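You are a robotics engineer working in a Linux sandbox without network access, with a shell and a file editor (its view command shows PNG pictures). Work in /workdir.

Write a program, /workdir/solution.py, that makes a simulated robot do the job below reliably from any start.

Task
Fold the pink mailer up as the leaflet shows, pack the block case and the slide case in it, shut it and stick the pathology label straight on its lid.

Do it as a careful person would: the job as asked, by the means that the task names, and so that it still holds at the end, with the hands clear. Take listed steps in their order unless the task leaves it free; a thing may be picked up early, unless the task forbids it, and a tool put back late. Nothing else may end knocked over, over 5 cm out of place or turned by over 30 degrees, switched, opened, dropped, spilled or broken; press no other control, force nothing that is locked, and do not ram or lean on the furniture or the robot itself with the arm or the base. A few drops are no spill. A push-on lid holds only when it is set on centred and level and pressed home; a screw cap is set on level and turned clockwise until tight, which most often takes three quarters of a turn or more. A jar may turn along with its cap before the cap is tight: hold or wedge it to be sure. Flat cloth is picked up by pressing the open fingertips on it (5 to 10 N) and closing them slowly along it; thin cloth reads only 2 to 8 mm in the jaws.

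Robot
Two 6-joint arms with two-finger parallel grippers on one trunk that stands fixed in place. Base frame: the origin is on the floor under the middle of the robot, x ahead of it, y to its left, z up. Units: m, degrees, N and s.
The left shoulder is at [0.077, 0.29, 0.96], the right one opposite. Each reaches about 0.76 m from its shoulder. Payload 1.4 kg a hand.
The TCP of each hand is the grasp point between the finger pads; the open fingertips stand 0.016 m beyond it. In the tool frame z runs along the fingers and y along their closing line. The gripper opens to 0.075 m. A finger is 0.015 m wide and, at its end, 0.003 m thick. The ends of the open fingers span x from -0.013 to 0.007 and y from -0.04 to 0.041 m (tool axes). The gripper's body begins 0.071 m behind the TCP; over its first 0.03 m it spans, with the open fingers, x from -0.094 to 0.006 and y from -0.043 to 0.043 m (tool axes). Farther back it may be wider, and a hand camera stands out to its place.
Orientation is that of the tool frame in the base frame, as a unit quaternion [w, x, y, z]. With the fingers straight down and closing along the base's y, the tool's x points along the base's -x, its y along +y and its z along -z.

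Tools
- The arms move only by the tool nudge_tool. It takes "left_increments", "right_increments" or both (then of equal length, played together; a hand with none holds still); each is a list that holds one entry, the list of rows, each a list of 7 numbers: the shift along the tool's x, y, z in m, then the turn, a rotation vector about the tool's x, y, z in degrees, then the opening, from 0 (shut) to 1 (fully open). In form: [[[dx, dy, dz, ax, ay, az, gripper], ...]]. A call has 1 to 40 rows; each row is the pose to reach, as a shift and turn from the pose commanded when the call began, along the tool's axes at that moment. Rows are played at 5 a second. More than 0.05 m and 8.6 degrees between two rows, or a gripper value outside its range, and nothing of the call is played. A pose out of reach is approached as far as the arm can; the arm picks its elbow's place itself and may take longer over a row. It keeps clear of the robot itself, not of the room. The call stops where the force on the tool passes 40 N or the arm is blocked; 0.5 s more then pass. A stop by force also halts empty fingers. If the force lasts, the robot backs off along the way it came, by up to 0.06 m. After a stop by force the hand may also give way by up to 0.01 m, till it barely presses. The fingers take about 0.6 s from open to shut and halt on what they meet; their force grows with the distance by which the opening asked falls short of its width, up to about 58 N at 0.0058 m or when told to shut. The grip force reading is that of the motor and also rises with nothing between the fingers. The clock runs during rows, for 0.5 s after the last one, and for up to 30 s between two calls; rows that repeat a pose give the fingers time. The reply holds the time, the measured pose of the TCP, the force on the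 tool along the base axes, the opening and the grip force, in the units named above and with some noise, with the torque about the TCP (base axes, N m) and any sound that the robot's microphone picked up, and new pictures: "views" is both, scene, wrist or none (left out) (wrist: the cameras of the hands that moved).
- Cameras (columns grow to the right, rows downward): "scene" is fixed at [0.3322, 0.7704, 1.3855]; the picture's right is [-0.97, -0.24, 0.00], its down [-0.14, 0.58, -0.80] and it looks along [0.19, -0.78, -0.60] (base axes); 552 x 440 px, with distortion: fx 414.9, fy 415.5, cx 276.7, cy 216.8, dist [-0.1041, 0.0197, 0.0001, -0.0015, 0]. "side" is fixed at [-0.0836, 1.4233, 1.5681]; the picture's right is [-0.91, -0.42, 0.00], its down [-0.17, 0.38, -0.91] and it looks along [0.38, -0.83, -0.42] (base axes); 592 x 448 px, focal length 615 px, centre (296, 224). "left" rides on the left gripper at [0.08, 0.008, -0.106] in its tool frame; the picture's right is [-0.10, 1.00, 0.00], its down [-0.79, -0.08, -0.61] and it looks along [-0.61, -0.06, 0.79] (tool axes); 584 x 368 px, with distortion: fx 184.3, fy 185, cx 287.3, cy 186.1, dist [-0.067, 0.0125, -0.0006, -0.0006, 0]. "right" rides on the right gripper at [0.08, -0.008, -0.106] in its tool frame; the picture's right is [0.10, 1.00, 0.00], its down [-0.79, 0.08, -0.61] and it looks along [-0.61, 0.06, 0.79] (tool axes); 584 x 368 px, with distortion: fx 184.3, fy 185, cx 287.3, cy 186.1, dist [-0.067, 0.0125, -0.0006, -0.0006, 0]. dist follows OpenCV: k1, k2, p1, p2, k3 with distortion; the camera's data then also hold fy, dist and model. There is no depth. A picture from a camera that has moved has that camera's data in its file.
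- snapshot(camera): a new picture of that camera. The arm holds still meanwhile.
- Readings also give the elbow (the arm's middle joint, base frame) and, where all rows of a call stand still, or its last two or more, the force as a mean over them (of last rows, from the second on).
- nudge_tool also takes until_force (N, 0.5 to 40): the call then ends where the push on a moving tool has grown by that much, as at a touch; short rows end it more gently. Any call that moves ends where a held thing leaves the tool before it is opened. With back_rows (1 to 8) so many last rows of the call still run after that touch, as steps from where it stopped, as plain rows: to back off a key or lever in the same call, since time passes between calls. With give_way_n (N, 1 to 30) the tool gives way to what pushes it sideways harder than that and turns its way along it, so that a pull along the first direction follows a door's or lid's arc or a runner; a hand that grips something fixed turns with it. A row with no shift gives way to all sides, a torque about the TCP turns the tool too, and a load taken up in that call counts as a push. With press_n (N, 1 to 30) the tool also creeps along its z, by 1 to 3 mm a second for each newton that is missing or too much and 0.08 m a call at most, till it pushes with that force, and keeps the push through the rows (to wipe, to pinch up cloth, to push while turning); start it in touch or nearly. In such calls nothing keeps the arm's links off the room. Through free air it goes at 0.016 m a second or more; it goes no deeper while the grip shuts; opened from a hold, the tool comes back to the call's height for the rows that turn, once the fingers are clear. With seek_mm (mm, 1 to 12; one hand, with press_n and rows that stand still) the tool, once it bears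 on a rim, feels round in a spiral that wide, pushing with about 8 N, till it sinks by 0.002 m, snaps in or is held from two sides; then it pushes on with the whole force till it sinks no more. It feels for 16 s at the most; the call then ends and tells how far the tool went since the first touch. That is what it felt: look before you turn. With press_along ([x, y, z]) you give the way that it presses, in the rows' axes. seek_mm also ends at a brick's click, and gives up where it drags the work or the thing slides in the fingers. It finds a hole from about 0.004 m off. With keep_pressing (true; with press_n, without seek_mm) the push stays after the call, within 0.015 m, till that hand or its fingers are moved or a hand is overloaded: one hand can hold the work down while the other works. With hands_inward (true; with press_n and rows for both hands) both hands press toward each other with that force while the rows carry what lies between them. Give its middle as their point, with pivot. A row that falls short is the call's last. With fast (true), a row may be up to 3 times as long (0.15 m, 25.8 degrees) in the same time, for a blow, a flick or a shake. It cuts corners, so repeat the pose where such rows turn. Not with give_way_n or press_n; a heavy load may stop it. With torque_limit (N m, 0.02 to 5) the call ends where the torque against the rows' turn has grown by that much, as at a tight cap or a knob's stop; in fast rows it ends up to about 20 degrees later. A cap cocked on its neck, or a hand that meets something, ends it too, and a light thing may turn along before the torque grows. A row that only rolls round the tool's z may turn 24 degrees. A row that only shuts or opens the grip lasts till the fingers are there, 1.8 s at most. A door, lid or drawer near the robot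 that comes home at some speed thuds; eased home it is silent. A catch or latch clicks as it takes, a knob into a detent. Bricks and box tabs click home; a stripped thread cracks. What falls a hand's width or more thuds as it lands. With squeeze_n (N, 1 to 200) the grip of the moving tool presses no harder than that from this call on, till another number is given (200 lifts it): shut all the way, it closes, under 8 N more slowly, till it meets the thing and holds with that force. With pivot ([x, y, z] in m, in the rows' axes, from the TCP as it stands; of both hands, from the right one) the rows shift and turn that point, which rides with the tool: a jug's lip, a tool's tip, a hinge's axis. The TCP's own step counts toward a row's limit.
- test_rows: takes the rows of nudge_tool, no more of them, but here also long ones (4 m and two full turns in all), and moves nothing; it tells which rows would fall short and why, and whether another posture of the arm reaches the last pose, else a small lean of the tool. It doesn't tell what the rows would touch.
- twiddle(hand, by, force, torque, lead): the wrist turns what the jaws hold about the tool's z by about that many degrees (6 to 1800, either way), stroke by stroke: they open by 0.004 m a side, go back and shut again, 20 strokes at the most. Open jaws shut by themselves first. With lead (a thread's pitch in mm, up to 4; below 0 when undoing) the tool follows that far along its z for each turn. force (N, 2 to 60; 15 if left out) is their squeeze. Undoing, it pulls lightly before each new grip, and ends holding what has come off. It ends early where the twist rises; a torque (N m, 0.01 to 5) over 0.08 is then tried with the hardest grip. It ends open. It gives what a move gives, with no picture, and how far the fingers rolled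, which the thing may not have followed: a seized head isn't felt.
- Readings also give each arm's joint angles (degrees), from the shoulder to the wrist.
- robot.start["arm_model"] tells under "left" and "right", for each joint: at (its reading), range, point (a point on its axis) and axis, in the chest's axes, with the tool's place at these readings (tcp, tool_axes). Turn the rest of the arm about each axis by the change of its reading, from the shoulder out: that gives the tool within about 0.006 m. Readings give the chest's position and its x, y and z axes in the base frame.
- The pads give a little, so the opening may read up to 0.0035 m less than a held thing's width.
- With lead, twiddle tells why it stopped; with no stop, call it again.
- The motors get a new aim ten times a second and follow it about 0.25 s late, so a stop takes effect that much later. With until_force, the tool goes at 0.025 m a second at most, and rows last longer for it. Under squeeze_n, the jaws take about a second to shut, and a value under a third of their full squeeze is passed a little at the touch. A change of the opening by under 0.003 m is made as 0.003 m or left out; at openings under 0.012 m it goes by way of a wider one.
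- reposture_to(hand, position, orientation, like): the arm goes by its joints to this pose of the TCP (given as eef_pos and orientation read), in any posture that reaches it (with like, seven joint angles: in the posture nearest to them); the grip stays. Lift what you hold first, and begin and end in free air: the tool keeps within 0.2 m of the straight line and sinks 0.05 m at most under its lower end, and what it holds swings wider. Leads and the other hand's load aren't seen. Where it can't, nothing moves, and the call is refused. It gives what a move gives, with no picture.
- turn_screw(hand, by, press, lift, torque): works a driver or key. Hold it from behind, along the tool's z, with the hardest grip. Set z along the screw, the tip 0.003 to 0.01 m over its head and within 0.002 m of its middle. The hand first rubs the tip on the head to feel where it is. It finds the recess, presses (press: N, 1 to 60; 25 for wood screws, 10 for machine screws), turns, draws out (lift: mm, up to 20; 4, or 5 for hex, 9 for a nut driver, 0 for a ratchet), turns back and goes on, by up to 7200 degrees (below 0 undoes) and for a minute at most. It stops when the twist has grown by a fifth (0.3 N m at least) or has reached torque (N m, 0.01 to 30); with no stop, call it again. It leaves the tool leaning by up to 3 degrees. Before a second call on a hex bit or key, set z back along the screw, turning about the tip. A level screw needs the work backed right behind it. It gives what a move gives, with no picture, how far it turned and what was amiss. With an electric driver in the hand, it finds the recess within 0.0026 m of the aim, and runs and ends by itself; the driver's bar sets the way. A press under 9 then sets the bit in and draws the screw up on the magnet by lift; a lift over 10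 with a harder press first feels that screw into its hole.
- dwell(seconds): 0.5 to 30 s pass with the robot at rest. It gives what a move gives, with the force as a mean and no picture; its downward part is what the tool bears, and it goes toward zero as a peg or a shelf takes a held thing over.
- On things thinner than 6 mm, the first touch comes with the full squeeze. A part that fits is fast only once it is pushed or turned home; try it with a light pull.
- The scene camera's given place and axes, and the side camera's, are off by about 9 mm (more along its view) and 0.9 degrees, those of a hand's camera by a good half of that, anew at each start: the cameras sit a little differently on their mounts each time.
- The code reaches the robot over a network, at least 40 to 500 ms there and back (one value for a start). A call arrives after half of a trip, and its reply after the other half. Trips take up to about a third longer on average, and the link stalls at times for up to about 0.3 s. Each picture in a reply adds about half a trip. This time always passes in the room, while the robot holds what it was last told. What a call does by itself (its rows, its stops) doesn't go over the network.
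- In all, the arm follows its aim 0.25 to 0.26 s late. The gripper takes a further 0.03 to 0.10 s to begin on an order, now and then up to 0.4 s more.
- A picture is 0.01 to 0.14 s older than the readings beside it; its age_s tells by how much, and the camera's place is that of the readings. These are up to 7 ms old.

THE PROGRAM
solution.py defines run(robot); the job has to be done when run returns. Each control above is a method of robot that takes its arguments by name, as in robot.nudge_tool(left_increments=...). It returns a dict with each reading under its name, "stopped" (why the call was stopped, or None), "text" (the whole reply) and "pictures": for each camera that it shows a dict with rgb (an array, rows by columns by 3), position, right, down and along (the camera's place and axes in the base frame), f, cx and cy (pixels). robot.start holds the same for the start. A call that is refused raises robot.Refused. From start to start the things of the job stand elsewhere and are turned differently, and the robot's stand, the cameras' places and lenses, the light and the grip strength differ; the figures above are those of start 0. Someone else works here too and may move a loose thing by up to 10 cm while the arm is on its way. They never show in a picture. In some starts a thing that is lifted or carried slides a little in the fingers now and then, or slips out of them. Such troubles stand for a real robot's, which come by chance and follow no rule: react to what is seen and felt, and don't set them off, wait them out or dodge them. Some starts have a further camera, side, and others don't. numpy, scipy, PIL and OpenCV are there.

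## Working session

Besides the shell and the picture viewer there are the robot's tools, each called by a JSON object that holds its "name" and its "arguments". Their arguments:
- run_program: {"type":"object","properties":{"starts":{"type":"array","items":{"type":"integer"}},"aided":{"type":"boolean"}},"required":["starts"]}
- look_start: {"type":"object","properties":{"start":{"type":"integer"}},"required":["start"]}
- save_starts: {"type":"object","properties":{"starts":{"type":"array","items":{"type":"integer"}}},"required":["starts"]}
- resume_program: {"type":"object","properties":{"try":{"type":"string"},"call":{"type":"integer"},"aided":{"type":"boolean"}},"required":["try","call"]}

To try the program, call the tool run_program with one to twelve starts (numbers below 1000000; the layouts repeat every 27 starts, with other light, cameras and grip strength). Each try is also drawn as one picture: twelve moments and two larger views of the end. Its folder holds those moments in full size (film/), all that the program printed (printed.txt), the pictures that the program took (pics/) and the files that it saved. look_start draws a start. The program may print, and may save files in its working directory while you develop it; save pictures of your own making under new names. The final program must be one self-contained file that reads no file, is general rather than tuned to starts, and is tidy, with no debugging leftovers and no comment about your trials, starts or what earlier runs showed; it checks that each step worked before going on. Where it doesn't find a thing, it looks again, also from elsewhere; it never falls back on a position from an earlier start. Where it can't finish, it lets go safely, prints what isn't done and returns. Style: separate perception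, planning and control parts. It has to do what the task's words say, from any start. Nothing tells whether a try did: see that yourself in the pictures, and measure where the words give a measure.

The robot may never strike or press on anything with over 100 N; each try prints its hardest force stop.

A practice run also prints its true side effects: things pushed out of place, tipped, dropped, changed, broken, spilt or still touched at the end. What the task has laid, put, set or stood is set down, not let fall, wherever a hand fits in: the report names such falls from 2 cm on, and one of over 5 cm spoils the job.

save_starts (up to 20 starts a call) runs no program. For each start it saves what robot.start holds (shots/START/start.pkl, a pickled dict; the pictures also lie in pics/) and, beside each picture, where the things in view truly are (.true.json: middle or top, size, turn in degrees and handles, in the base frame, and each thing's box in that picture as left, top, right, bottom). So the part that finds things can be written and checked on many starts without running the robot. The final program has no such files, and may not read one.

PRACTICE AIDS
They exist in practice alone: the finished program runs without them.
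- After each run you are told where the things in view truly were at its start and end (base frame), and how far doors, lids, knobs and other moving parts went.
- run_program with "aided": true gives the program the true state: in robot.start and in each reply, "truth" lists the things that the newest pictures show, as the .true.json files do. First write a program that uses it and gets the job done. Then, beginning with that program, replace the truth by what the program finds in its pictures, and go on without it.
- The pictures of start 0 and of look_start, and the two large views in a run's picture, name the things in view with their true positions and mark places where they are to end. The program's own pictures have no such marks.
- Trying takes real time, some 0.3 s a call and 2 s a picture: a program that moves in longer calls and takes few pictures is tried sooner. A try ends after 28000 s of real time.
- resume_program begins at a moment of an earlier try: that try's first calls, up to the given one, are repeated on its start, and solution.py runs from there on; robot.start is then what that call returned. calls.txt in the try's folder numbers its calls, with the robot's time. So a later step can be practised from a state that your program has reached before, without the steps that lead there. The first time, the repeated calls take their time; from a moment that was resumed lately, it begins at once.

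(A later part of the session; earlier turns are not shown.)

```bash
cd /workdir && sed -n 240,330p src/g_job.py
```

```text
        """Hold the back wall up with the left hand while the right side is rolled over its ear."""
        if not any(self.raise_back() for _ in range(3)):
            raise Failure('the back wall does not come up')
        self.let_go('right', self.arms['right'].gap + 26 * (self.mailer.angles['right outer'] > 14))
        self.look('right', {'back': 86})
        if self.mailer.angles['back'] < 75:
            raise Failure('the back wall has slipped')
        self.close_side('right')
        self.let_go('left', 18, self.turned((-10, -25, 50)))
        self.look('left')

    def close_left(self):
        if not self.arms['right'].force.any():
            self.hold_wall('right', {None: []})
        self.close_side('left')
        for hand in HANDS:
            self.let_go(hand, 24, -80 * self.arms[hand].goal[:3, 2])
        self.look('left', {'left outer': 90, 'right outer': 90})

    def shift_box(self, hand='left'):
        """Slide the box by its front wall to where both hands reach all around it."""
        arm, target = self.arms[hand], flat_pose(*working_place(self.table, self.mailer), self.mailer.place[2, 3])
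        self.hold_wall(hand, {None: []})
        end = target @ inverse(self.mailer.place) @ arm.goal
        self.make_way(hand, end)
        self.arms.move(**{hand: [Way(force=-1 * Z, rows=2), Way(end, step=12)]})
        self.mailer = Mailer(target, self.mailer.angles)
        self.let_go(hand, 26, 45 * Z)
        self.look(hand)

    def pack(self, name, hand='right'):
        """Take a case by its long sides and set it down on the box's floor."""
        arm, width = self.arms[hand], SIZES[name][1]
        home = self.mailer.place @ pose(turn(Z, -90), (*PLACES[name], CARD))

        def grip(tilt, lean):
            return reaching(turn(Z, 90) @ aim(lean, tilt), (9, 0, 13.5), PAD)

        def best_grip(case):
            def trial(*option):
                for place, opening, rise in ((case, 16, 0), (case, 16, 50), (home, 12, 0), (home, 12, 50)):
                    tool = shifted(place @ grip(*option), rise * Z)
                    yield self.planner.room(Stance(self.arms[hand], tool, width + opening), self.mailer, None, ())

            self.planner.obstacles.pop(name, None)
            return grip(*self.planner.choose(product((0, 5, 10), (34, 30, 38)), trial, enough=8))

        self.park(OTHER[hand])
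        case = self.hover(name, lambda place: shifted(best_grip(place), 45 * Z), STROKE)
        self.arms.move(**{hand: [Way(case @ best_grip(case), width + 16, step=10)]})
        self.arms.settle(hand)
        self.arms.jaws(hand, 0.0, 3, squeeze_n=25)
        held = inverse(case) @ arm.tool
        try:
            self.arms.move(hold=0, **{hand: [Way(shifted(arm.tool, 50 * Z), step=14)]})
            self.check_hold(hand, name)
            self.travel(hand, shifted(home @ held, self.turned((0, -25, 90))), 0.0, load=apply(inverse(held), block_cloud(SIZES[name])))
            self.check_hold(hand, name)
            self.glance()
            seen = fit_thing(self.eyes.take(hand), name, arm.tool @ inverse(held))
            held = inverse(seen.place) @ arm.tool if seen.support > CLEARLY else held
            target = self.mailer.place @ pose(turn(Z, -90), (*PLACES[name], CARD)) @ held
            self.arms.move(**{hand: [Way(shifted(target, 70 * Z), step=12), Way(shifted(target, 10 * Z), step=12)]})
            self.arms.move(**{hand: [Way(target, step=5), Way(force=-2 * Z, rows=2)]})
        except Failure:
            if arm.width > width - 8:
                self.travel(hand, shifted(case @ held, 30 * Z), 0.0, then=[Way(case @ held, step=6)])
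            self.let_case_go(hand, width)
            raise
        self.let_case_go(hand, width)
        self.check_packed(hand, name)

    def check_hold(self, hand, name):
        if abs(self.arms[hand].width - SIZES[name][1]) > 7:
            raise Failure(f'the {name} is not in the hand')

    def let_case_go(self, hand, width):
        self.arms.move(hold=0, options={'squeeze_n': 200}, **{hand: [
            Way(gap=width + 12, force=NO_FORCE, rows=1), Way(rows=1),
            Way(shifted(self.arms[hand].goal, self.turned((0, -12, 85))), step=14)]})

    def check_packed(self, hand, name):
        floor = self.mailer.point('floor', *PLACES[name], CARD)
        for _ in self.visit(hand, [viewpoint(facing(hand, *view), floor, 290) for view in TOP_VIEWS]):
            if lies_in(*self.eyes.take(hand), name, self.mailer):
                return self.done.add(name)

    def start_tuck(self, hand='right'):
        """Pinch the tuck flap from the side and fold it, though not so far that it loses its spring."""
        sign, start = SIDES[hand], self.mailer.angles['tuck']
```

```bash
cd /workdir && cat src/c_ctl.py; cat dev/s.sh dev/catch.sh dev/l.sh
```

```text
# ----------------------------------------------------------------------------------------------
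# Control
# ----------------------------------------------------------------------------------------------

# A place on a path: the tool's true pose, the gap of the jaws, the force that the tips are to
# exert, and the mm per row or the number of rows in which to get there. None keeps what was.
Way = namedtuple('Way', 'tool gap force step rows', defaults=(None, None, None, 20.0, None))
NO_FORCE = np.zeros(3)


def read_tool(reply, hand):
    w, x, y, z = reply[f'{hand}_orientation']
    return pose(Rotation.from_quat([x, y, z, w]).as_matrix(), np.multiply(reply[f'{hand}_eef_pos'], 1000))


class Arm:
    """One arm's readings, its last orders and what is known of its errors."""

    def __init__(self, hand, reply):
        self.hand = hand
        self.offsets = np.zeros(6)
        self.read(reply)
        self.restart(read_tool(reply, hand))
        self.gap, self.adrift = self.width, False

    def read(self, reply):
        self.joints = solve(self.hand, read_tool(reply, self.hand))
        self.width = reply[f'{self.hand}_grip_width'] * 1000
        self.grip = reply[f'{self.hand}_grip_force']
        self.felt = np.array(reply[f'{self.hand}_ft_force'])

    def restart(self, command):
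        self.command, self.goal, self.force, self.lead = command, self.tool, NO_FORCE, np.zeros(6)

    def correct(self, offsets):
        """Take on a better estimate of how the joints stand off their readings."""
        self.offsets = offsets
        self.goal = self.tool

    @property
    def tool(self):
        return forward(self.hand, self.joints + self.offsets)

    def expand(self, ways):
        """One (tool, gap, force) for each row."""
        rows, (tool, gap, force) = [], (self.goal, self.gap, self.force)
        for way in ways:
            end = [old if new is None else new for old, new in zip((tool, gap, force), way)]
            distance, angle = apart(tool, end[0])
            count = way.rows or max(1, int(np.ceil(max(distance / way.step, angle / 7))))
            for share in np.arange(1, count + 1) / count:
                rows.append((blend(tool, end[0], share), gap + (end[1] - gap) * share,
                             force + (end[2] - force) * share))
            tool, gap, force = end
        return rows

    def commands(self, rows):
        """The poses to order so that the soft, sticking joints follow the rows."""
        if self.force.any():
            joints, lead = solve(self.hand, self.goal) - self.offsets, self.lead
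        else:
            joints = self.joints
            lead = np.clip(solve(self.hand, self.command) - joints, -JOINT_PLAY, JOINT_PLAY)
        commands = []
        for tool, gap, force in rows:
            if joint_room(self.hand, tool) < -6:
                raise Failure(f'a pose is out of the {self.hand} arm\'s reach')
            true = solve(self.hand, tool)
            lead = np.clip(lead + 10 * (true - self.offsets - joints), -JOINT_PLAY, JOINT_PLAY)
            joints = true - self.offsets
            aim = joints + lead
            if force.any():
                aim = aim + yielding(self.hand, true, force)
            commands.append((forward(self.hand, np.clip(aim, *(JOINT_RANGE + (0.5, -0.5)).T)), gap))
        (self.goal, self.gap, self.force), self.lead = rows[-1], lead
        return commands


class Arms(dict):
    """Moves both arms along paths."""

    def __init__(self, robot):
        super().__init__({hand: Arm(hand, robot.start) for hand in HANDS})
        self.robot = robot
        self.clicks = 0

    def take(self, reply):
        for arm in self.values():
            arm.read(reply)
        self.clicks += 'click' in reply['text']
        return reply

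    def move(self, hold=1, options=None, **paths):
        plans = {hand: self[hand].expand(ways) for hand, ways in paths.items()}
        count = max(map(len, plans.values())) + hold
        plans = {hand: self[hand].commands(rows + rows[-1:] * (count - len(rows)))
                 for hand, rows in plans.items()}
        self.send([dict(zip(plans, row)) for row in zip(*plans.values())], options or {})

    def jaws(self, hand, gap, rows=2, **options):
        """Open or shut the jaws and leave the arm as it is."""
        self[hand].gap = gap
        self.send([{hand: (self[hand].command, gap)}] * rows, options)

    def send(self, rows, options):
        """Play rows to their end. A stop makes both arms go slack, so an idle one is then ordered anew."""
        idle = {hand: (arm.command, arm.gap) for hand, arm in self.items() if hand not in rows[0]}
        for _ in range(len(rows) // 30 + 8):
            rows = self.shortened(rows)
            played, stopped = self.play(rows[:40], options)
            rows = [{**idle, **row} if stopped else row for row in rows[played:]]
            if not rows:
                return
        self.give_up('it was stopped again and again')

    def shortened(self, rows):
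        """The rows, split where a step would be too long."""
        parted, last = [], {hand: self[hand].command for hand in rows[0]}
        for row in rows:
            lengths = [apart(last[hand], row[hand][0]) for hand in row]
            parts = int(max(max(distance / 48, angle / 8.4) for distance, angle in lengths)) + 1
            parted += [{hand: (blend(last[hand], tool, (part + 1) / parts), gap) for hand, (tool, gap) in row.items()}
                       for part in range(parts)]
            last = {hand: row[hand][0] for hand in row}
        return parted

    def nudge(self, rows, options):
        increments = {f'{hand}_increments': [[
            [*map(float, to_twist(inverse(self[hand].command) @ tool) / (1000, 1000, 1000, 1, 1, 1)),
             float(np.clip(gap / STROKE, 0, 1))] for tool, gap in (row[hand] for row in rows)]] for hand in rows[0]}
        reply = self.take(self.robot.nudge_tool(**increments, **options))
        for hand, arm in self.items():
            if reply['stopped']:
                arm.command, arm.adrift = read_tool(reply, hand), True
            elif hand in rows[0]:
                arm.command = rows[-1][hand][0]
        return reply

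    def play(self, rows, options):
        """Make one call. Returns how many rows are done with, and whether it was stopped.

        Card that slips off a finger stops a call, and a row that falls short ends it."""
        before = {hand: (self[hand].command, None) for hand in rows[0]}
        reply = self.nudge(rows, options)
        if reply['stopped']:
            slipped = re.search(r'row (\d+).*held thing left', reply['stopped'])
            return (int(slipped[1]) - 1, True) if slipped else self.give_up(reply['stopped'])
        misses = re.findall(r'(left|right) hand out of reach.*?row (\d+).*?short by ([\d.]+) m', reply['text'])
        if not misses:
            return len(rows), False
        last, lacks = int(misses[0][1]), {hand: 1000 * float(metres) for hand, _, metres in misses}
        for hand, (tool, _) in rows[last - 1].items():
            start = [before, *rows][last - 1][hand][0]
            self[hand].command = blend(tool, start, min(1, lacks.get(hand, 0) / (apart(tool, start)[0] + 1e-3)))
            self[hand].adrift = True
        return (last, False) if max(lacks.values()) <= 12 else self.give_up('out of reach')

    def give_up(self, reason):
        for arm in self.values():
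            arm.restart(arm.command)
        raise Failure(f'a move was cut short: {reason}')

    def realign(self, hand):
        """After a row fell short, the pose that the robot holds is known only roughly. It lies midway
        between where the sticking joints come to rest from one side and from the other."""
        arm, rests = self[hand], []
        joints = solve(hand, arm.command)
        for side in (1, -1):
            self.send([{hand: (forward(hand, joints + side * off), arm.gap)} for off in (3, 3, 2.2, 1.5, 1, 0.5, 0, 0)], {})
            rests.append(arm.joints)
        arm.command, arm.adrift = forward(hand, np.mean(rests, 0)), False

    def settle(self, *hands, within=2.5):
        """Repeat the goal until the readings agree with it."""
        for _ in range(2):
            off = [hand for hand in hands if
                   np.linalg.norm(apply(self[hand].tool, TIP) - apply(self[hand].goal, TIP)) > within]
            if not off:
                break
            self.move(**{hand: [Way()] for hand in off})

    def wait(self, seconds):
        self.take(self.robot.dwell(seconds=seconds))


#!/bin/bash
# step sequence of runs: s.sh 070
for r in /workdir/runs/$1*; do echo "--- $(basename $r)"; grep "^==\|FAIL" $r/log.txt | sed 's/ | call / /; s/ [0-9]*s$//; s/== //; s/ the / /g; s/FAILURE/!!/; s/ing / /; s/slid blank into place/slide/; s/left /l-/; s/right /r-/' | cut -c1-${W:-80} | tr '\n' ';'; echo; done
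#!/bin/bash
for r in /workdir/runs/$1*; do echo "-- $(basename $r)"; grep "^== bending\|^== making\|catch" $r/log.txt | sed 's/== bending the //; s/ up | call.*//; s/travel<catch //; s/catch<start_[a-z]* //; s/ w[0-9.]*//g; s/ g[0-9]*//g; s/||//; s/^ *[0-9]* //; s/M([^)]*)//' | awk '/^[LR]\[/{printf "%s%s", (n%3==0? "\n  " name " ":" | "), $0; n++; next}{name=$0; gsub(/== |bending a |making the | ear| wall.*|ack|ight|eft/,"",name); n=0}' | sed 's/  */ /g' | grep "${2:-.}" | cut -c1-${W:-190}; done
#!/bin/bash
# summary of a run's log: l.sh 056_start20
grep "^==\|FAIL\|SEE\|true\|CAL\|THING\|HELD\|>>\|EXIT\|Error" /workdir/runs/$1/log.txt | grep -v "${X:-@@@}" | cut -c1-${W:-230}
```

```bash
cd /workdir && ls runs | tail -20; dev/catch.sh 070 | head -70
```

```text
061_start20
062_start20
063_start20
064_start20
065_start20
066_start20
067_start20
068_start20
069_start0
069_start1
069_start17
069_start2
069_start4
069_start8
070_start0
070_start1
070_start17
070_start2
070_start4
070_start8
-- 070_start0
 front L[-114 -79 5] e[-0.5 -3.4 0.5] F[-2 1 8] | L[-104 -75 7] e[9.7 0.6 1.9] F[-4 -2 -1] | L[-93 -75 38] e[2.7 1.0 -0.7] F[-4 -1 1] LFE=42
 frontall L[-105 -90 10] e[-1.9 -6.1 0.5] F[-0 -2 12] LFE=19 | L[-99 -76 13] e[3.9 7.6 2.8] F[-2 -6 -1] | L[-98 -45 60] e[4.7 2.5 -4.0] F[-1 -7 0] F=49 LFE=53
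 l b L[-115 73 4] e[-0.9 -3.4 0.2] F[-0 -0 7] | L[-102 69 7] e[12.2 -6.9 2.7] F[-5 -1 1] | L[-62 57 35] e[23.3 -19.1 -12.2] F[-0 -1 -1] LBE=4
 l b L[-116 76 4] e[-2.5 -0.1 0.2] F[-1 1 7] | L[-101 71 8] e[12.7 -5.4 3.1] F[-4 0 0] | L[-75 63 35] e[9.6 -12.9 -12.5] F[-2 2 -0] LBE=63
 r b R[118 75 8] e[2.7 -3.8 -0.7] F[2 1 5] | R[105 72 10] e[-9.8 -7.1 2.2] F[7 -2 2] | R[71 55 37] e[-15.1 -23.9 -13.4] F[2 -3 0] 
 r b R[120 76 7] e[4.9 -3.1 -1.0] F[1 -1 6] | R[105 71 10] e[-10.4 -8.1 2.4] F[7 -0 4] | R[70 55 39] e[-16.6 -24.5 -11.3] F[3 -3 0] 
 r b R[122 77 7] e[7.2 -2.2 -1.1] F[1 0 7] | R[105 72 10] e[-10.4 -7.5 2.2] F[8 -1 4] | R[71 56 38] e[-15.6 -23.6 -12.1] F[2 -2 -0] 
 r b R[122 75 7] e[7.0 -4.3 -1.0] F[2 -1 5] | R[105 71 10] e[-10.3 -8.5 2.5] F[5 -1 3] | R[70 56 37] e[-15.9 -23.2 -13.2] F[2 -3 -0] 
 r b R[120 78 8] e[5.4 -0.8 -0.7] F[1 -1 6] | R[105 72 10] e[-10.0 -6.8 2.2] F[6 2 4] | R[71 57 39] e[-15.3 -22.7 -11.4] F[2 -4 0] 
-- 070_start1
 front L[-115 -81 5] e[-1.5 -5.3 0.7] F[-1 -1 7] | L[-104 -77 8] e[10.1 -0.8 3.0] F[-5 -2 -1] | L[-97 -76 34] e[-1.3 -0.4 -5.2] F[-5 -1 1] LFE=33
 frontall L[-105 -87 10] e[-1.9 -3.6 1.1] F[1 -1 9] LFE=12 | L[-101 -76 16] e[1.7 7.3 4.9] F[-4 -7 -1] | L[-102 -53 55] e[0.9 -5.6 -9.1] F[-2 -8 1] R[29 22 -10] e[4.4 -2.5 -12.8] F[-0 -1 27]
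 l b L[-114 75 6] e[-0.4 -0.9 1.8] F[1 0 7] | L[-101 72 10] e[12.5 -4.4 3.7] F[-5 0 0] | L[-62 60 36] e[22.7 -15.7 -12.6] F[-1 -4 -1] LBE=7
 l b L[-114 71 7] e[-0.6 -4.8 2.3] F[-0 -3 5] | L[-104 73 15] e[10.1 -2.8 8.0] F[-6 -1 0] LBE=10 | L[-69 63 35] e[15.4 -12.7 -14.1] F[-2 -4 -1] LBE=74
 r b R[118 71 8] e[3.0 -4.6 0.1] F[1 -2 5] | R[104 63 12] e[-11.1 -13.3 3.9] F[5 -3 0] | R[90 63 42] e[4.0 -12.7 -8.4] F[6 -3 4] RBE=44
 b and ralls | call 271 487s R[205 -15 4] e[4.7 -4.8 -0.3] F[-0 0 8] | R[194 -11 6] e[-6.7 -1.3 1.9] F[5 -3 1] | R[125 -3 109] e[-16.5 6.5 -2.4] F[1 -1 -1] 
 b and ralls | call 271 487s R[202 -12 4] e[2.0 -2.4 -0.2] F[1 -1 7] | R[193 -10 6] e[-7.3 -0.2 1.9] F[4 -3 2] | R[132 -7 108] e[-9.0 2.9 -3.6] F[2 -4 -1] RO=37 RT=24 RI=12
 lall | call 341 617s L[-203 -15 5] e[-2.3 -5.5 0.8] F[-2 -3 7] | L[-193 -14 9] e[7.7 -4.3 3.9] F[-5 -2 -0] | L[-134 -11 107] e[7.7 -1.1 -5.8] F[-1 1 -1] LO=42 LT=15 LI=11
-- 070_start17
 front L[-113 -80 5] e[0.8 -3.8 0.5] F[-1 1 8] | L[-105 -73 7] e[8.8 2.7 2.3] F[-5 -2 -1] | L[-95 -73 36] e[0.6 3.0 -2.6] F[-5 -2 1] LFE=40
 frontall L[-107 -87 10] e[-4.2 -3.4 0.6] F[-0 -0 6] LFE=18 | L[-99 -77 13] e[3.7 6.9 3.2] F[-1 -5 0] | L[-101 -48 58] e[2.3 -1.0 -5.5] F[-3 -5 1] F=51 LFE=31
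 l b L[-115 73 4] e[-1.2 -3.3 0.2] F[0 -1 7] | L[-103 69 7] e[11.2 -7.1 2.8] F[-5 -1 0] | L[-64 61 36] e[20.9 -15.4 -10.6] F[-2 -3 -0] 
 l b L[-115 76 4] e[-1.5 -0.0 0.4] F[-0 0 6] | L[-105 73 7] e[8.8 -3.4 2.3] F[-5 2 2] | L[-64 63 37] e[21.0 -14.1 -9.8] F[-1 -2 1] LBE=10
 r b R[117 75 5] e[3.0 -0.8 0.6] F[-0 2 7] | R[102 71 8] e[-12.1 -5.4 3.6] F[4 3 -0] | R[85 71 43] e[0.4 -5.8 -4.7] F[6 -2 3] RBE=50
 b and ralls | call 309 652s R[203 -11 5] e[2.8 -0.6 0.3] F[0 2 9] | L[-93 20 34] e[-3.8 -3.8 -3.9] F[-2 -4 15] R[194 -9 7] e[-6.6 0.9 2.0] F[5 -0 0] | R[125 -6 108] e[-16.3 3.6 -3.7] F[1 -1
 b and ralls | call 309 652s R[202 -13 5] e[1.7 -2.8 0.2] F[1 -1 6] | R[194 -11 7] e[-6.7 -1.4 2.1] F[3 -3 1] | R[133 -9 108] e[-8.3 1.3 -3.4] F[3 -2 -0] RO=37 RT=24 RI=12
 lall | call 412 866s L[-200 -12 5] e[0.6 -2.0 0.4] F[-0 1 6] F=90 RT=90 | L[-195 -13 7] e[5.7 -3.4 1.6] F[-4 -1 -0] | L[-137 -13 106] e[4.2 -3.0 -5.9] F[-2 1 -0] LO=36 LT=23 LI=13
-- 070_start2
 front L[-114 -80 4] e[-0.6 -3.6 -0.0] F[-0 -0 6] | L[-105 -76 6] e[9.2 -0.5 1.4] F[-6 -0 2] | L[-91 -76 39] e[4.2 0.3 1.0] F[-5 -2 2] LFE=46
 frontall L[-103 -93 9] e[0.2 -9.0 -0.5] F[1 -1 13] LFE=18 | L[-96 -76 13] e[6.9 7.9 3.4] F[-2 -5 -1] | L[-99 -40 61] e[4.1 7.4 -2.5] F[-2 -5 -0] R[34 20 -13] e[8.7 -2.7 -15.7] F[3 -1 28] F=
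 l b L[-112 75 4] e[1.6 -1.0 -0.4] F[-1 0 6] | L[-103 72 5] e[11.3 -3.9 1.4] F[-6 -0 3] | L[-81 73 46] e[4.3 -3.7 -0.5] F[-4 2 4] LBE=59
 r b R[121 80 10] e[5.1 -1.6 -0.6] F[2 -0 7] | R[77 54 23] e[-39.6 -27.5 13.1] F[1 -1 0] | R[74 54 37] e[-13.4 -27.5 -16.1] F[3 -3 0] 
 r b R[122 79 10] e[5.7 -2.3 -0.9] F[1 0 7] | R[106 70 13] e[-10.7 -11.5 2.6] F[6 -0 3] | R[74 52 34] e[-13.6 -29.7 -18.4] F[1 -2 1] RBE=3
 r b R[121 79 10] e[5.0 -2.2 -0.8] F[2 -2 6] | R[106 70 13] e[-10.4 -11.6 2.7] F[6 -0 2] | R[90 64 32] e[2.3 -17.9 -20.7] F[4 -2 0] RBE=44
 b and ralls | call 256 524s R[206 -11 4] e[5.3 -0.7 -0.8] F[1 -0 7] | R[192 -8 5] e[-8.3 1.6 1.6] F[5 -1 3] | R[125 -6 106] e[-16.2 4.0 -5.0] F[3 -3 -1] 
 b and ralls | call 256 524s R[205 -13 3] e[4.9 -2.7 -1.0] F[0 -0 7] RT=4 | R[192 -11 5] e[-8.3 -1.4 1.7] F[5 -3 4] | R[130 -7 105] e[-11.5 3.1 -5.6] F[4 -3 0] RO=33 RT=33 RI=12
 lall | call 352 711s L[-200 -12 4] e[0.8 -2.1 0.0] F[0 -1 6] RT=82 RI=98 | L[-192 -12 6] e[8.7 -2.4 1.2] F[-5 -1 -0] | L[-130 -11 105] e[11.1 -1.4 -6.4] F[-1 -1 -1] LT=37 LI=12
-- 070_start4
 front L[-114 -80 4] e[0.1 -4.0 0.1] F[-2 -1 8] | L[-103 -75 6] e[10.3 0.8 1.3] F[-5 -3 -0] | L[-91 -74 39] e[4.4 1.7 0.0] F[-5 -1 0] LFE=45
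 frontall L[-106 -90 9] e[-3.2 -6.3 -0.0] F[1 -0 9] LFE=20 | L[-97 -77 12] e[6.5 6.8 2.1] F[-3 -6 -1] | L[-98 -41 62] e[4.5 5.7 -1.1] F[-3 -5 1] F=58 LFE=40
 l b L[-116 69 5] e[-2.6 -7.1 0.6] F[0 -2 6] | L[-74 59 14] e[39.4 -16.6 9.4] F[-0 -1 0] | L[-65 59 35] e[20.3 -17.9 -12.7] F[-1 -1 -1] 
 l b L[-116 72 5] e[-2.3 -3.8 0.4] F[-1 -2 5] | L[-105 70 6] e[8.8 -6.3 1.8] F[-6 0 0] | L[-89 71 41] e[-4.3 -5.6 -6.2] F[-5 -0 2] LBE=48
 r b R[117 72 8] e[2.6 -4.0 -0.1] F[1 -3 6] F=80 | R[103 65 11] e[-11.4 -10.5 2.7] F[6 1 1] | R[69 59 39] e[-17.3 -17.5 -11.9] F[2 -4 1] 
 r b R[119 72 8] e[4.4 -3.7 -0.5] F[2 -4 6] | R[105 68 10] e[-9.9 -7.7 2.2] F[7 -1 3] | R[68 58 38] e[-18.4 -17.4 -11.9] F[3 -3 0] 
 r b R[118 72 8] e[3.6 -4.3 -0.1] F[1 -3 6] | R[105 67 11] e[-10.3 -8.9 2.7] F[7 -3 1] | R[68 59 40] e[-18.2 -16.8 -10.8] F[2 -3 0] RBE=3
 r b R[117 74 8] e[2.6 -1.7 -0.1] F[1 -3 6] | R[105 69 12] e[-9.8 -6.6 3.5] F[6 -1 0] | R[78 65 40] e[-8.3 -10.6 -10.5] F[4 -3 2] RBE=66
 b and ralls | call 299 519s R[204 -12 4] e[3.5 -1.8 -0.1] F[1 1 8] | R[192 -9 5] e[-8.5 1.2 1.2] F[6 -0 3] | R[125 -7 107] e[-16.2 2.8 -4.8] F[1 -2 0] 
 b and ralls | call 299 519s R[203 -14 4] e[2.3 -4.2 0.0] F[0 -1 7] RT=4 | R[192 -11 6] e[-8.6 -1.2 1.0] F[4 -2 -0] | R[132 -8 106] e[-9.9 1.8 -5.7] F[3 -3 -0] RO=32 RT=32 RI=12
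 lall | call 424 718s L[-201 -10 4] e[-0.1 0.1 -0.0] F[-1 1 6] F=89 RBE=84 RO=51 RT=40 RI=66 LBE=80 | L[-193 -12 6] e[7.2 -2.0 1.4] F[-5 2 1] | L[-124 -17 109] e[17.7 -7.2 -2.4] F[0 -1 -0] L
 lall | call 424 718s L[-202 -10 4] e[-1.5 0.3 -0.3] F[0 1 5] B=44 | L[-192 -11 6] e[8.3 -0.9 1.7] F[-5 1 1] | L[-133 -12 108] e[8.6 -1.6 -3.7] F[-3 1 -1] LO=38 LT=23 LI=12
-- 070_start8
 front L[-114 -80 5] e[-0.1 -4.0 1.1] F[-1 0 8] | L[-104 -75 8] e[9.4 0.7 2.3] F[-5 -2 -1] | L[-91 -75 41] e[4.1 0.7 1.1] F[-6 -2 2] LFE=45
 frontall L[-105 -90 10] e[-1.7 -6.7 0.5] F[1 -2 12] LFE=20 | L[-100 -76 14] e[3.2 7.6 4.0] F[-3 -6 -0] | L[-101 -46 60] e[2.2 1.3 -4.6] F[-1 -6 0] R[34 17 -12] e[8.9 -5.3 -14.7] F[1 -1 28] 
 l b L[-114 72 5] e[-0.7 -3.6 0.7] F[1 -0 7] | L[-103 60 10] e[11.2 -15.6 5.2] F[-6 -2 1] | L[-60 58 35] e[25.1 -18.3 -13.0] F[-0 1 -0] 
 l b L[-115 75 5] e[-1.0 -1.3 0.5] F[-1 -1 6] | L[-101 69 9] e[12.3 -7.0 3.8] F[-6 0 0] | L[-60 60 36] e[24.8 -16.4 -11.7] F[-0 1 -1] 
 l b L[-114 72 5] e[-0.1 -4.0 0.5] F[-0 -0 6] | L[-101 68 8] e[12.3 -8.0 3.5] F[-5 1 0] | L[-60 59 35] e[25.2 -16.5 -12.5] F[-1 1 -2] 
 l b L[-115 73 5] e[-0.9 -3.0 0.4] F[0 -2 7] | L[-101 68 9] e[12.5 -8.1 3.7] F[-5 1 -0] | L[-89 69 40] e[-3.9 -7.0 -7.3] F[-6 1 2] LBE=43
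 r b R[120 79 8] e[5.3 -0.2 -0.3] F[2 -0 6] | R[77 56 20] e[-38.1 -22.7 12.2] F[1 -2 1] | R[70 56 37] e[-15.8 -22.9 -13.5] F[2 -3 -0] 
 r b R[121 76 8] e[5.6 -2.9 -0.6] F[1 0 7] | R[105 68 11] e[-9.9 -10.8 2.6] F[5 1 2] | R[69 56 37] e[-16.9 -22.9 -14.1] F[1 -4 -1] RBE=4
 r b R[120 78 8] e[4.5 -1.5 -0.4] F[1 -0 7] | R[105 72 12] e[-10.0 -6.9 3.7] F[5 1 1] | R[79 63 35] e[-7.3 -16.5 -16.2] F[3 -3 -0] RBE=60
 b and ralls | call 313 533s R[204 -9 11] e[3.7 1.4 6.4] F[2 -3 9] | R[171 4 25] e[-29.4 14.3 13.6] F[1 -0 -0] | R[125 -5 115] e[-16.7 5.2 -3.5] F[2 -3 -0] 
 b and ralls | call 313 533s R[201 -12 4] e[0.5 -1.9 -0.2] F[1 0 5] | R[194 -12 6] e[-6.6 -1.7 1.7] F[5 -4 3] | R[131 -6 107] e[-10.5 4.1 -4.5] F[4 -2 0] RO=36 RT=29 RI=12
 lall | call 376 646s L[-201 -11 5] e[-0.9 -0.6 0.6] F[1 -1 7] F=88 RT=80 | L[-191 -12 8] e[9.0 -1.7 2.7] F[-3 -2 0] | L[-132 -10 109] e[9.5 0.1 -3.7] F[-2 1 0] LT=31 LI=12
```

```bash
cd /workdir && sed -n '/^class Swing/,/^class Stance/p' src/e_plan.py; grep -n "JOINT_PLAY\|def yielding" -A0 src/*.py; sed -n '/^def yielding/,/^$/p' src/b_kin.py
```

```text
class Swing:
    """The way of a finger that folds a flap about its crease from behind."""

    def __init__(self, mailer, name, spot, rotation, gap=0.0, anchor=None, sway=0.0):
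        parent, hinge, outward, _ = PANELS[name]
        frame = mailer.frames()[parent]
        self.mailer, self.name, self.gap, self.sway = mailer, name, gap, sway
        self.rotation = mailer.place[:3, :3] @ rotation
        self.outward, self.up = frame[:3, :3] @ outward, frame[:3, 2]
        self.length = (np.r_[spot, 0] - hinge) @ outward
        self.foot = apply(frame, (*spot, 0)) - self.length * self.outward
        self.moment = crease_moment(name)
        line = outward if anchor is None else np.r_[np.subtract(spot, anchor), 0]
        self.skew = frame[:3, :3] @ (line / (line @ outward) - outward)

    def tool(self, out, up, depth=0.0, facing=None):
        point = finger_point(self.rotation, -self.outward if facing is None else facing, self.gap, depth)
        return reaching(self.rotation, self.foot + out * self.outward + up * self.up, point)

    def tip(self, tool):
        """How far out from the crease, and how high, the fingertip stands."""
        offset = apply(tool, finger_point(self.rotation, -self.outward, self.gap)) - self.foot
        return offset @ self.outward, offset @ self.up

    def bearing(self, tool):
        out, up = self.tip(tool)
        return np.degrees(np.arctan2(up, out))

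    def way(self, angle, radius=None, depth=0.0, inward=0.0, load=1.0, step=7.0):
        """The finger, so far up from its tip, behind the flap: folding it and pushing toward the crease."""
        radius = radius or self.length
        along = cos(angle) * self.outward + sin(angle) * self.up
        across = cos(angle) * self.up - sin(angle) * self.outward
        tool = self.tool(radius * cos(angle) + HALF_CARD * sin(angle),
                         HALF_CARD + radius * sin(angle) + (min(load, 1) * self.sway - HALF_CARD) * cos(angle),
                         depth, None if self.gap else across)
        return Way(tool, self.gap, load * self.moment / radius * across - inward * (along + self.skew), step)

    def rolling(self, angle, depth, **options):
        """Like way, but so that nothing slides: the flap's edge rests so far up the finger
        until the flap has passed the finger's slope, and from there on the tip pushes."""
        slope = np.degrees(np.arctan2(-self.rotation[:, 2] @ self.up, -self.rotation[:, 2] @ self.outward))
        if angle < slope:
            return self.way(angle, depth=depth, inward=2 * (1 - angle / slope), **options)
        hinge = np.cross(self.outward, self.up)
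        slant = self.rotation[:, 2] @ hinge
        way = self.way(angle, self.length - depth * np.sqrt(1 - slant ** 2), **options)
        return way._replace(tool=shifted(way.tool, depth * slant * hinge))

    def scene(self, way, angle):
        return Scene(way, self.mailer.folded({self.name: angle}), (self.name,))

    def catching(self, push, angle, *touched):
        """The scenes in which the flat flap is caught by its edge and bent to an angle."""
        return [self.scene(self.way(a, inward=push), a)._replace(touched=(self.name, *touched)) for a in (angle, 0)]


class Stance:
src/b_kin.py:9:JOINT_PLAY = np.array([0.37, 1.2, 0.8, 0.75, 0.68, 0.73])
--
src/b_kin.py:135:def yielding(hand, joints, force):
--
src/c_ctl.py:63:            lead = np.clip(solve(self.hand, self.command) - joints, -JOINT_PLAY, JOINT_PLAY)
--
src/c_ctl.py:69:            lead = np.clip(lead + 10 * (true - self.offsets - joints), -JOINT_PLAY, JOINT_PLAY)
def yielding(hand, joints, force):
    """How far the joints give way when the fingertips exert a force."""
    return np.degrees(tip_jacobian(hand, joints).T @ force / JOINT_STIFFNESS)
```

```bash
cd /workdir && dev/catch.sh 069 | head -50; cat dev/m2.py; grep -n "LIFT_LEANS =\|LIFT_GAP =" src/*.py; sed -n '/^def finger_point/,/^$/p' src/*.py
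```

```text
-- 069_start0
 front L[-114 -79 5] e[-0.5 -3.5 0.3] F[-2 -1 8] | L[-104 -77 7] e[10.2 -0.9 2.5] F[-6 -1 0] | L[-92 -76 38] e[3.4 -0.5 -0.4] F[-4 -1 1] LFE=42
 front L[-115 -82 5] e[-1.1 -5.8 0.4] F[0 -2 8] LFE=17 | L[-93 -73 11] e[20.6 3.4 6.1] F[-2 -1 0] LFE=31 | L[-75 -67 37] e[20.7 9.2 -1.6] F[-1 1 -2] LFE=65
 front L[-115 -80 5] e[-1.5 -3.8 0.1] F[-1 -1 8] LFE=20 | L[-88 -71 11] e[25.3 4.6 6.6] F[-0 -1 -1] LFE=38 | L[-74 -66 38] e[20.9 9.5 -0.8] F[-0 1 -2] LFE=66
 front L[-115 -79 4] e[-1.0 -3.0 -0.1] F[0 -0 7] LFE=21 | L[-86 -71 10] e[27.5 5.5 5.5] F[-1 -0 0] LFE=39 | L[-74 -67 37] e[21.7 9.1 -1.7] F[-1 -0 -1] LFE=66
 front L[-114 -78 5] e[-0.6 -2.3 0.2] F[-1 1 7] LFE=22 | L[-87 -74 10] e[26.3 2.3 5.7] F[-1 -1 0] LFE=38 | L[-74 -66 37] e[21.1 9.4 -1.4] F[-1 -1 -2] LFE=66
 front L[-113 -79 5] e[0.6 -3.0 0.1] F[0 -0 8] LFE=23 | L[-87 -72 11] e[26.8 4.4 6.1] F[-1 -0 -0] LFE=39 | L[-73 -67 37] e[21.8 9.1 -1.7] F[-1 0 -2] LFE=66
-- 069_start1
 front L[-115 -80 5] e[-0.9 -3.7 0.7] F[-1 -0 7] | L[-104 -78 10] e[10.0 -1.8 4.8] F[-5 -2 -1] | L[-72 -70 34] e[23.0 5.8 -5.6] F[-0 -0 -1] 
 front L[-113 -79 5] e[0.7 -3.1 0.9] F[-1 -1 6] | L[-103 -78 10] e[11.2 -1.6 4.6] F[-5 -1 -1] | L[-73 -73 36] e[22.3 3.6 -3.5] F[-0 0 -1] LFE=5
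 front L[-114 -80 5] e[-0.7 -3.7 1.0] F[-1 -1 7] | L[-103 -73 12] e[11.0 2.9 7.0] F[-5 -1 0] | L[-94 -72 32] e[1.4 3.9 -7.0] F[-5 -1 0] LFE=41
 frontall L[-103 -89 10] e[-0.2 -5.1 1.2] F[0 0 9] LFE=22 | L[-101 -76 17] e[2.5 7.5 5.8] F[-2 -8 -1] | L[-100 -48 56] e[3.1 -1.3 -8.7] F[-3 -8 -1] R[30 24 -9] e[5.1 -0.2 -11.7] F[-1 0 27] F
 l b L[-114 74 6] e[-0.5 -2.4 1.7] F[0 -0 7] | L[-69 66 23] e[44.7 -9.5 16.8] F[-0 3 0] | L[-62 61 35] e[22.6 -16.1 -12.9] F[-1 -3 0] 
 l b L[-114 73 5] e[0.2 -3.0 1.3] F[-0 0 6] | L[-71 65 24] e[42.6 -11.0 18.2] F[-1 -3 0] | L[-64 60 37] e[20.6 -16.2 -10.9] F[-1 -4 1] 
 l b L[-114 74 6] e[-0.1 -1.6 1.5] F[1 -5 6] | L[-70 65 21] e[43.7 -10.6 15.7] F[-0 0 0] | L[-62 61 36] e[23.0 -15.4 -12.0] F[-1 -4 1] 
 l b L[-114 75 6] e[-0.3 -1.4 1.6] F[1 -0 6] | L[-71 68 25] e[42.7 -8.4 19.5] F[-0 0 -0] | L[-62 60 36] e[22.5 -16.4 -12.0] F[-0 -3 0] 
 l b L[-115 72 6] e[-0.9 -4.2 1.6] F[-1 -3 5] | L[-69 57 19] e[44.5 -18.5 13.2] F[1 -1 0] | L[-63 60 37] e[22.0 -16.4 -11.1] F[-1 -4 0] 
 l b L[-114 72 6] e[-0.5 -4.1 1.6] F[-0 -4 6] | L[-70 66 24] e[43.6 -10.4 18.0] F[-1 -1 -0] | L[-63 60 37] e[22.3 -16.2 -11.6] F[-1 -4 0] 
-- 069_start17
 front L[-113 -79 5] e[0.4 -3.4 0.5] F[-2 0 7] | L[-105 -76 8] e[9.0 0.5 2.8] F[-5 -2 -1] | L[-94 -75 37] e[0.8 0.7 -2.0] F[-5 -2 1] LFE=40
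 frontall L[-108 -88 10] e[-5.0 -4.2 0.7] F[0 -0 7] LFE=18 | L[-99 -76 14] e[4.5 7.6 3.7] F[-3 -6 -1] | L[-100 -47 59] e[2.8 0.5 -4.7] F[-3 -5 -0] F=51 LFE=34
 l b L[-116 72 4] e[-2.2 -3.5 0.4] F[-0 -2 6] | L[-102 63 9] e[12.0 -13.2 5.1] F[-4 -0 0] | L[-66 59 37] e[18.5 -17.6 -10.3] F[-1 -2 -1] 
 l b L[-115 70 4] e[-0.9 -5.6 0.4] F[0 -0 6] | L[-103 67 8] e[10.7 -9.0 4.0] F[-5 -1 -0] | L[-66 62 37] e[19.0 -14.9 -10.4] F[0 -1 0] 
 l b L[-116 69 4] e[-2.7 -7.3 0.3] F[-1 -4 7] | L[-103 64 11] e[10.4 -11.7 7.1] F[-6 -1 0] LBE=3 | L[-66 61 38] e[18.5 -15.8 -8.9] F[-1 -2 -0] 
 l b L[-116 70 4] e[-1.9 -6.4 0.4] F[-1 -1 7] | L[-104 68 9] e[10.2 -8.2 4.3] F[-6 -1 -0] | L[-80 64 36] e[4.9 -12.5 -11.2] F[-2 -1 0] LBE=64
 r b R[119 72 9] e[3.8 -4.4 1.3] F[2 -4 6] | R[104 65 14] e[-10.6 -10.8 5.6] F[5 -0 -0] | R[68 59 41] e[-18.1 -17.6 -10.0] F[1 -4 1] 
 r b R[117 74 9] e[2.4 -2.1 1.4] F[1 -3 5] | R[75 60 25] e[-39.9 -16.3 16.4] F[1 0 0] | R[69 60 40] e[-17.0 -17.0 -11.6] F[0 -5 -0] 
 r b R[117 72 9] e[1.8 -3.5 1.8] F[0 -0 5] | R[75 62 27] e[-39.9 -14.4 17.8] F[0 1 -0] | R[68 60 39] e[-18.0 -16.9 -12.3] F[2 -5 0] 
 r b R[117 74 9] e[2.2 -1.8 1.5] F[2 -2 6] | R[74 62 28] e[-40.9 -13.9 18.7] F[-0 1 -1] | R[69 58 40] e[-16.9 -18.6 -11.5] F[2 -4 0] 
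 r b R[118 75 9] e[3.3 -1.1 1.4] F[0 0 7] | R[74 61 26] e[-41.0 -15.2 17.2] F[-1 3 -1] | R[68 60 40] e[-17.8 -16.7 -11.3] F[2 -4 0] 
 r b R[118 73 9] e[2.8 -3.0 1.5] F[2 -4 6] | R[75 58 25] e[-40.0 -18.1 15.5] F[1 -1 -0] | R[68 61 40] e[-18.5 -15.9 -11.6] F[2 -3 0] 
-- 069_start2
 front L[-114 -80 5] e[-0.4 -3.6 0.4] F[0 1 8] | L[-105 -79 6] e[8.6 -2.8 1.6] F[-6 -2 -0] | L[-92 -77 39] e[3.3 -1.4 0.1] F[-5 -2 2] LFE=44
 frontall L[-102 -92 9] e[0.7 -8.1 -0.1] F[3 -2 14] LFE=15 | L[-98 -75 15] e[4.5 8.3 5.3] F[-1 -6 -1] | L[-88 -6 77] e[15.1 40.9 13.5] F[-0 -2 0] R[35 18 -13] e[9.4 -4.6 -16.0] F[3 -4 29] 
 frontall L[-103 -93 9] e[0.3 -9.3 -0.3] F[1 -2 13] | L[-99 -74 16] e[3.7 9.4 5.7] F[-1 -6 -1] | L[-101 -39 61] e[2.4 8.6 -2.6] F[-2 -6 -1] R[35 19 -13] e[9.6 -1.3 -15.9] F[3 -2 27] F=47 LFE
 l b L[-115 74 3] e[-1.4 -2.4 -0.7] F[-0 -2 5] | L[-102 70 6] e[11.7 -5.7 2.4] F[-6 -0 1] | L[-57 61 36] e[28.3 -15.6 -10.4] F[-0 3 -1] LBE=3
 l b L[-114 72 3] e[0.0 -3.5 -0.6] F[0 0 7] | L[-102 69 6] e[12.1 -6.5 2.5] F[-5 2 -0] | L[-66 67 38] e[18.6 -10.0 -7.8] F[-1 0 -0] LBE=76
 l b L[-113 74 3] e[1.0 -2.3 -0.7] F[-1 1 6] LBE=24 | L[-77 63 11] e[36.6 -13.0 7.4] F[-1 -1 1] LBE=51 | L[-63 58 27] e[21.6 -18.4 -19.2] F[-2 2 -2] LBE=75
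 l b L[-114 71 3] e[-0.0 -5.2 -0.7] F[1 -2 5] LBE=23 | L[-77 63 12] e[36.6 -12.9 8.1] F[-0 -1 0] LBE=51 | L[-63 57 25] e[21.9 -18.9 -20.7] F[-2 1 -2] LBE=75
 l b L[-112 70 4] e[1.6 -5.8 -0.6] F[-0 -2 5] LBE=25 | L[-76 62 13] e[37.4 -13.5 9.4] F[0 -2 1] LBE=52 | L[-63 59 27] e[21.6 -17.7 -19.4] F[-2 2 -1] LBE=75
 l b L[-113 72 4] e[0.9 -4.1 -0.6] F[1 -2 5] LBE=24 | L[-74 63 12] e[39.5 -12.7 8.3] F[-1 -3 0] LBE=54 | L[-63 60 27] e[21.6 -16.5 -19.1] F[-1 1 -2] LBE=75
-- 069_start4
 front L[-115 -81 4] e[-1.2 -4.9 -0.0] F[-1 0 9] | L[-104 -76 7] e[10.2 0.3 2.1] F[-5 -2 -1] | L[-71 -58 42] e[24.6 18.1 3.3] F[-1 0 -1] 
 front L[-115 -80 4] e[-1.0 -4.4 -0.1] F[0 -0 6] | L[-104 -75 6] e[9.9 0.8 1.7] F[-5 -1 -0] | L[-92 -75 38] e[3.4 1.0 -1.0] F[-4 -2 1] LFE=42
 frontall L[-107 -90 9] e[-3.8 -6.3 0.4] F[-1 -2 11] LFE=18 | L[-96 -76 14] e[6.8 7.9 4.1] F[-1 -7 -1] | L[-79 -9 81] e[24.3 38.6 16.8] F[-0 -0 1] 
 frontall L[-107 -89 9] e[-3.6 -5.2 0.1] F[1 -1 9] | L[-97 -76 15] e[5.9 7.3 5.2] F[-3 -6 -1] | L[-81 -8 79] e[21.8 38.8 15.9] F[-0 -1 -1] 
 frontall L[-106 -90 9] e[-3.2 -6.5 0.2] F[-0 -1 10] | L[-97 -76 14] e[6.5 8.0 3.7] F[-2 -6 -2] | L[-99 -43 61] e[3.7 4.6 -2.5] F[-1 -7 -0] F=54 LFE=37
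 l b L[-115 72 4] e[-1.3 -4.4 0.5] F[-1 -1 6] | L[-99 62 10] e[15.2 -13.8 5.9] F[-1 -0 -0] | L[-65 60 36] e[20.2 -16.6 -11.5] F[-0 -0 -1] 
 l b L[-115 73 4] e[-1.7 -3.2 0.3] F[-1 -3 6] | L[-74 60 15] e[40.2 -16.1 10.4] F[0 -1 -1] | L[-64 61 37] e[21.1 -15.6 -10.4] F[-0 0 0] 
 l b L[-115 71 4] e[-1.2 -5.3 0.4] F[0 -2 6] | L[-76 62 15] e[38.2 -13.6 10.8] F[0 -0 0] | L[-64 60 35] e[20.9 -16.9 -12.0] F[-0 0 -1] 
TWEAK={'peek':['catch','bend','push_over','straighten','set_front_ear','raise_back','roll_over','lock_side','shift_box','pack','start_tuck','shut_lid','follow','lay_label','take_label'],'cams':['scene'],'n':521}
RESUME='066_start20/ck_519'
src/e_plan.py:9:LIFT_LEANS = ((0, 12), (0, 22), (12, 22), (20, 26))
src/e_plan.py:10:LIFT_GAP = 42.0
def finger_point(rotation, facing, gap, depth=0.0):
    """The point of the tool, so far up the fingers, that meets a flap first when moved a given way.
```

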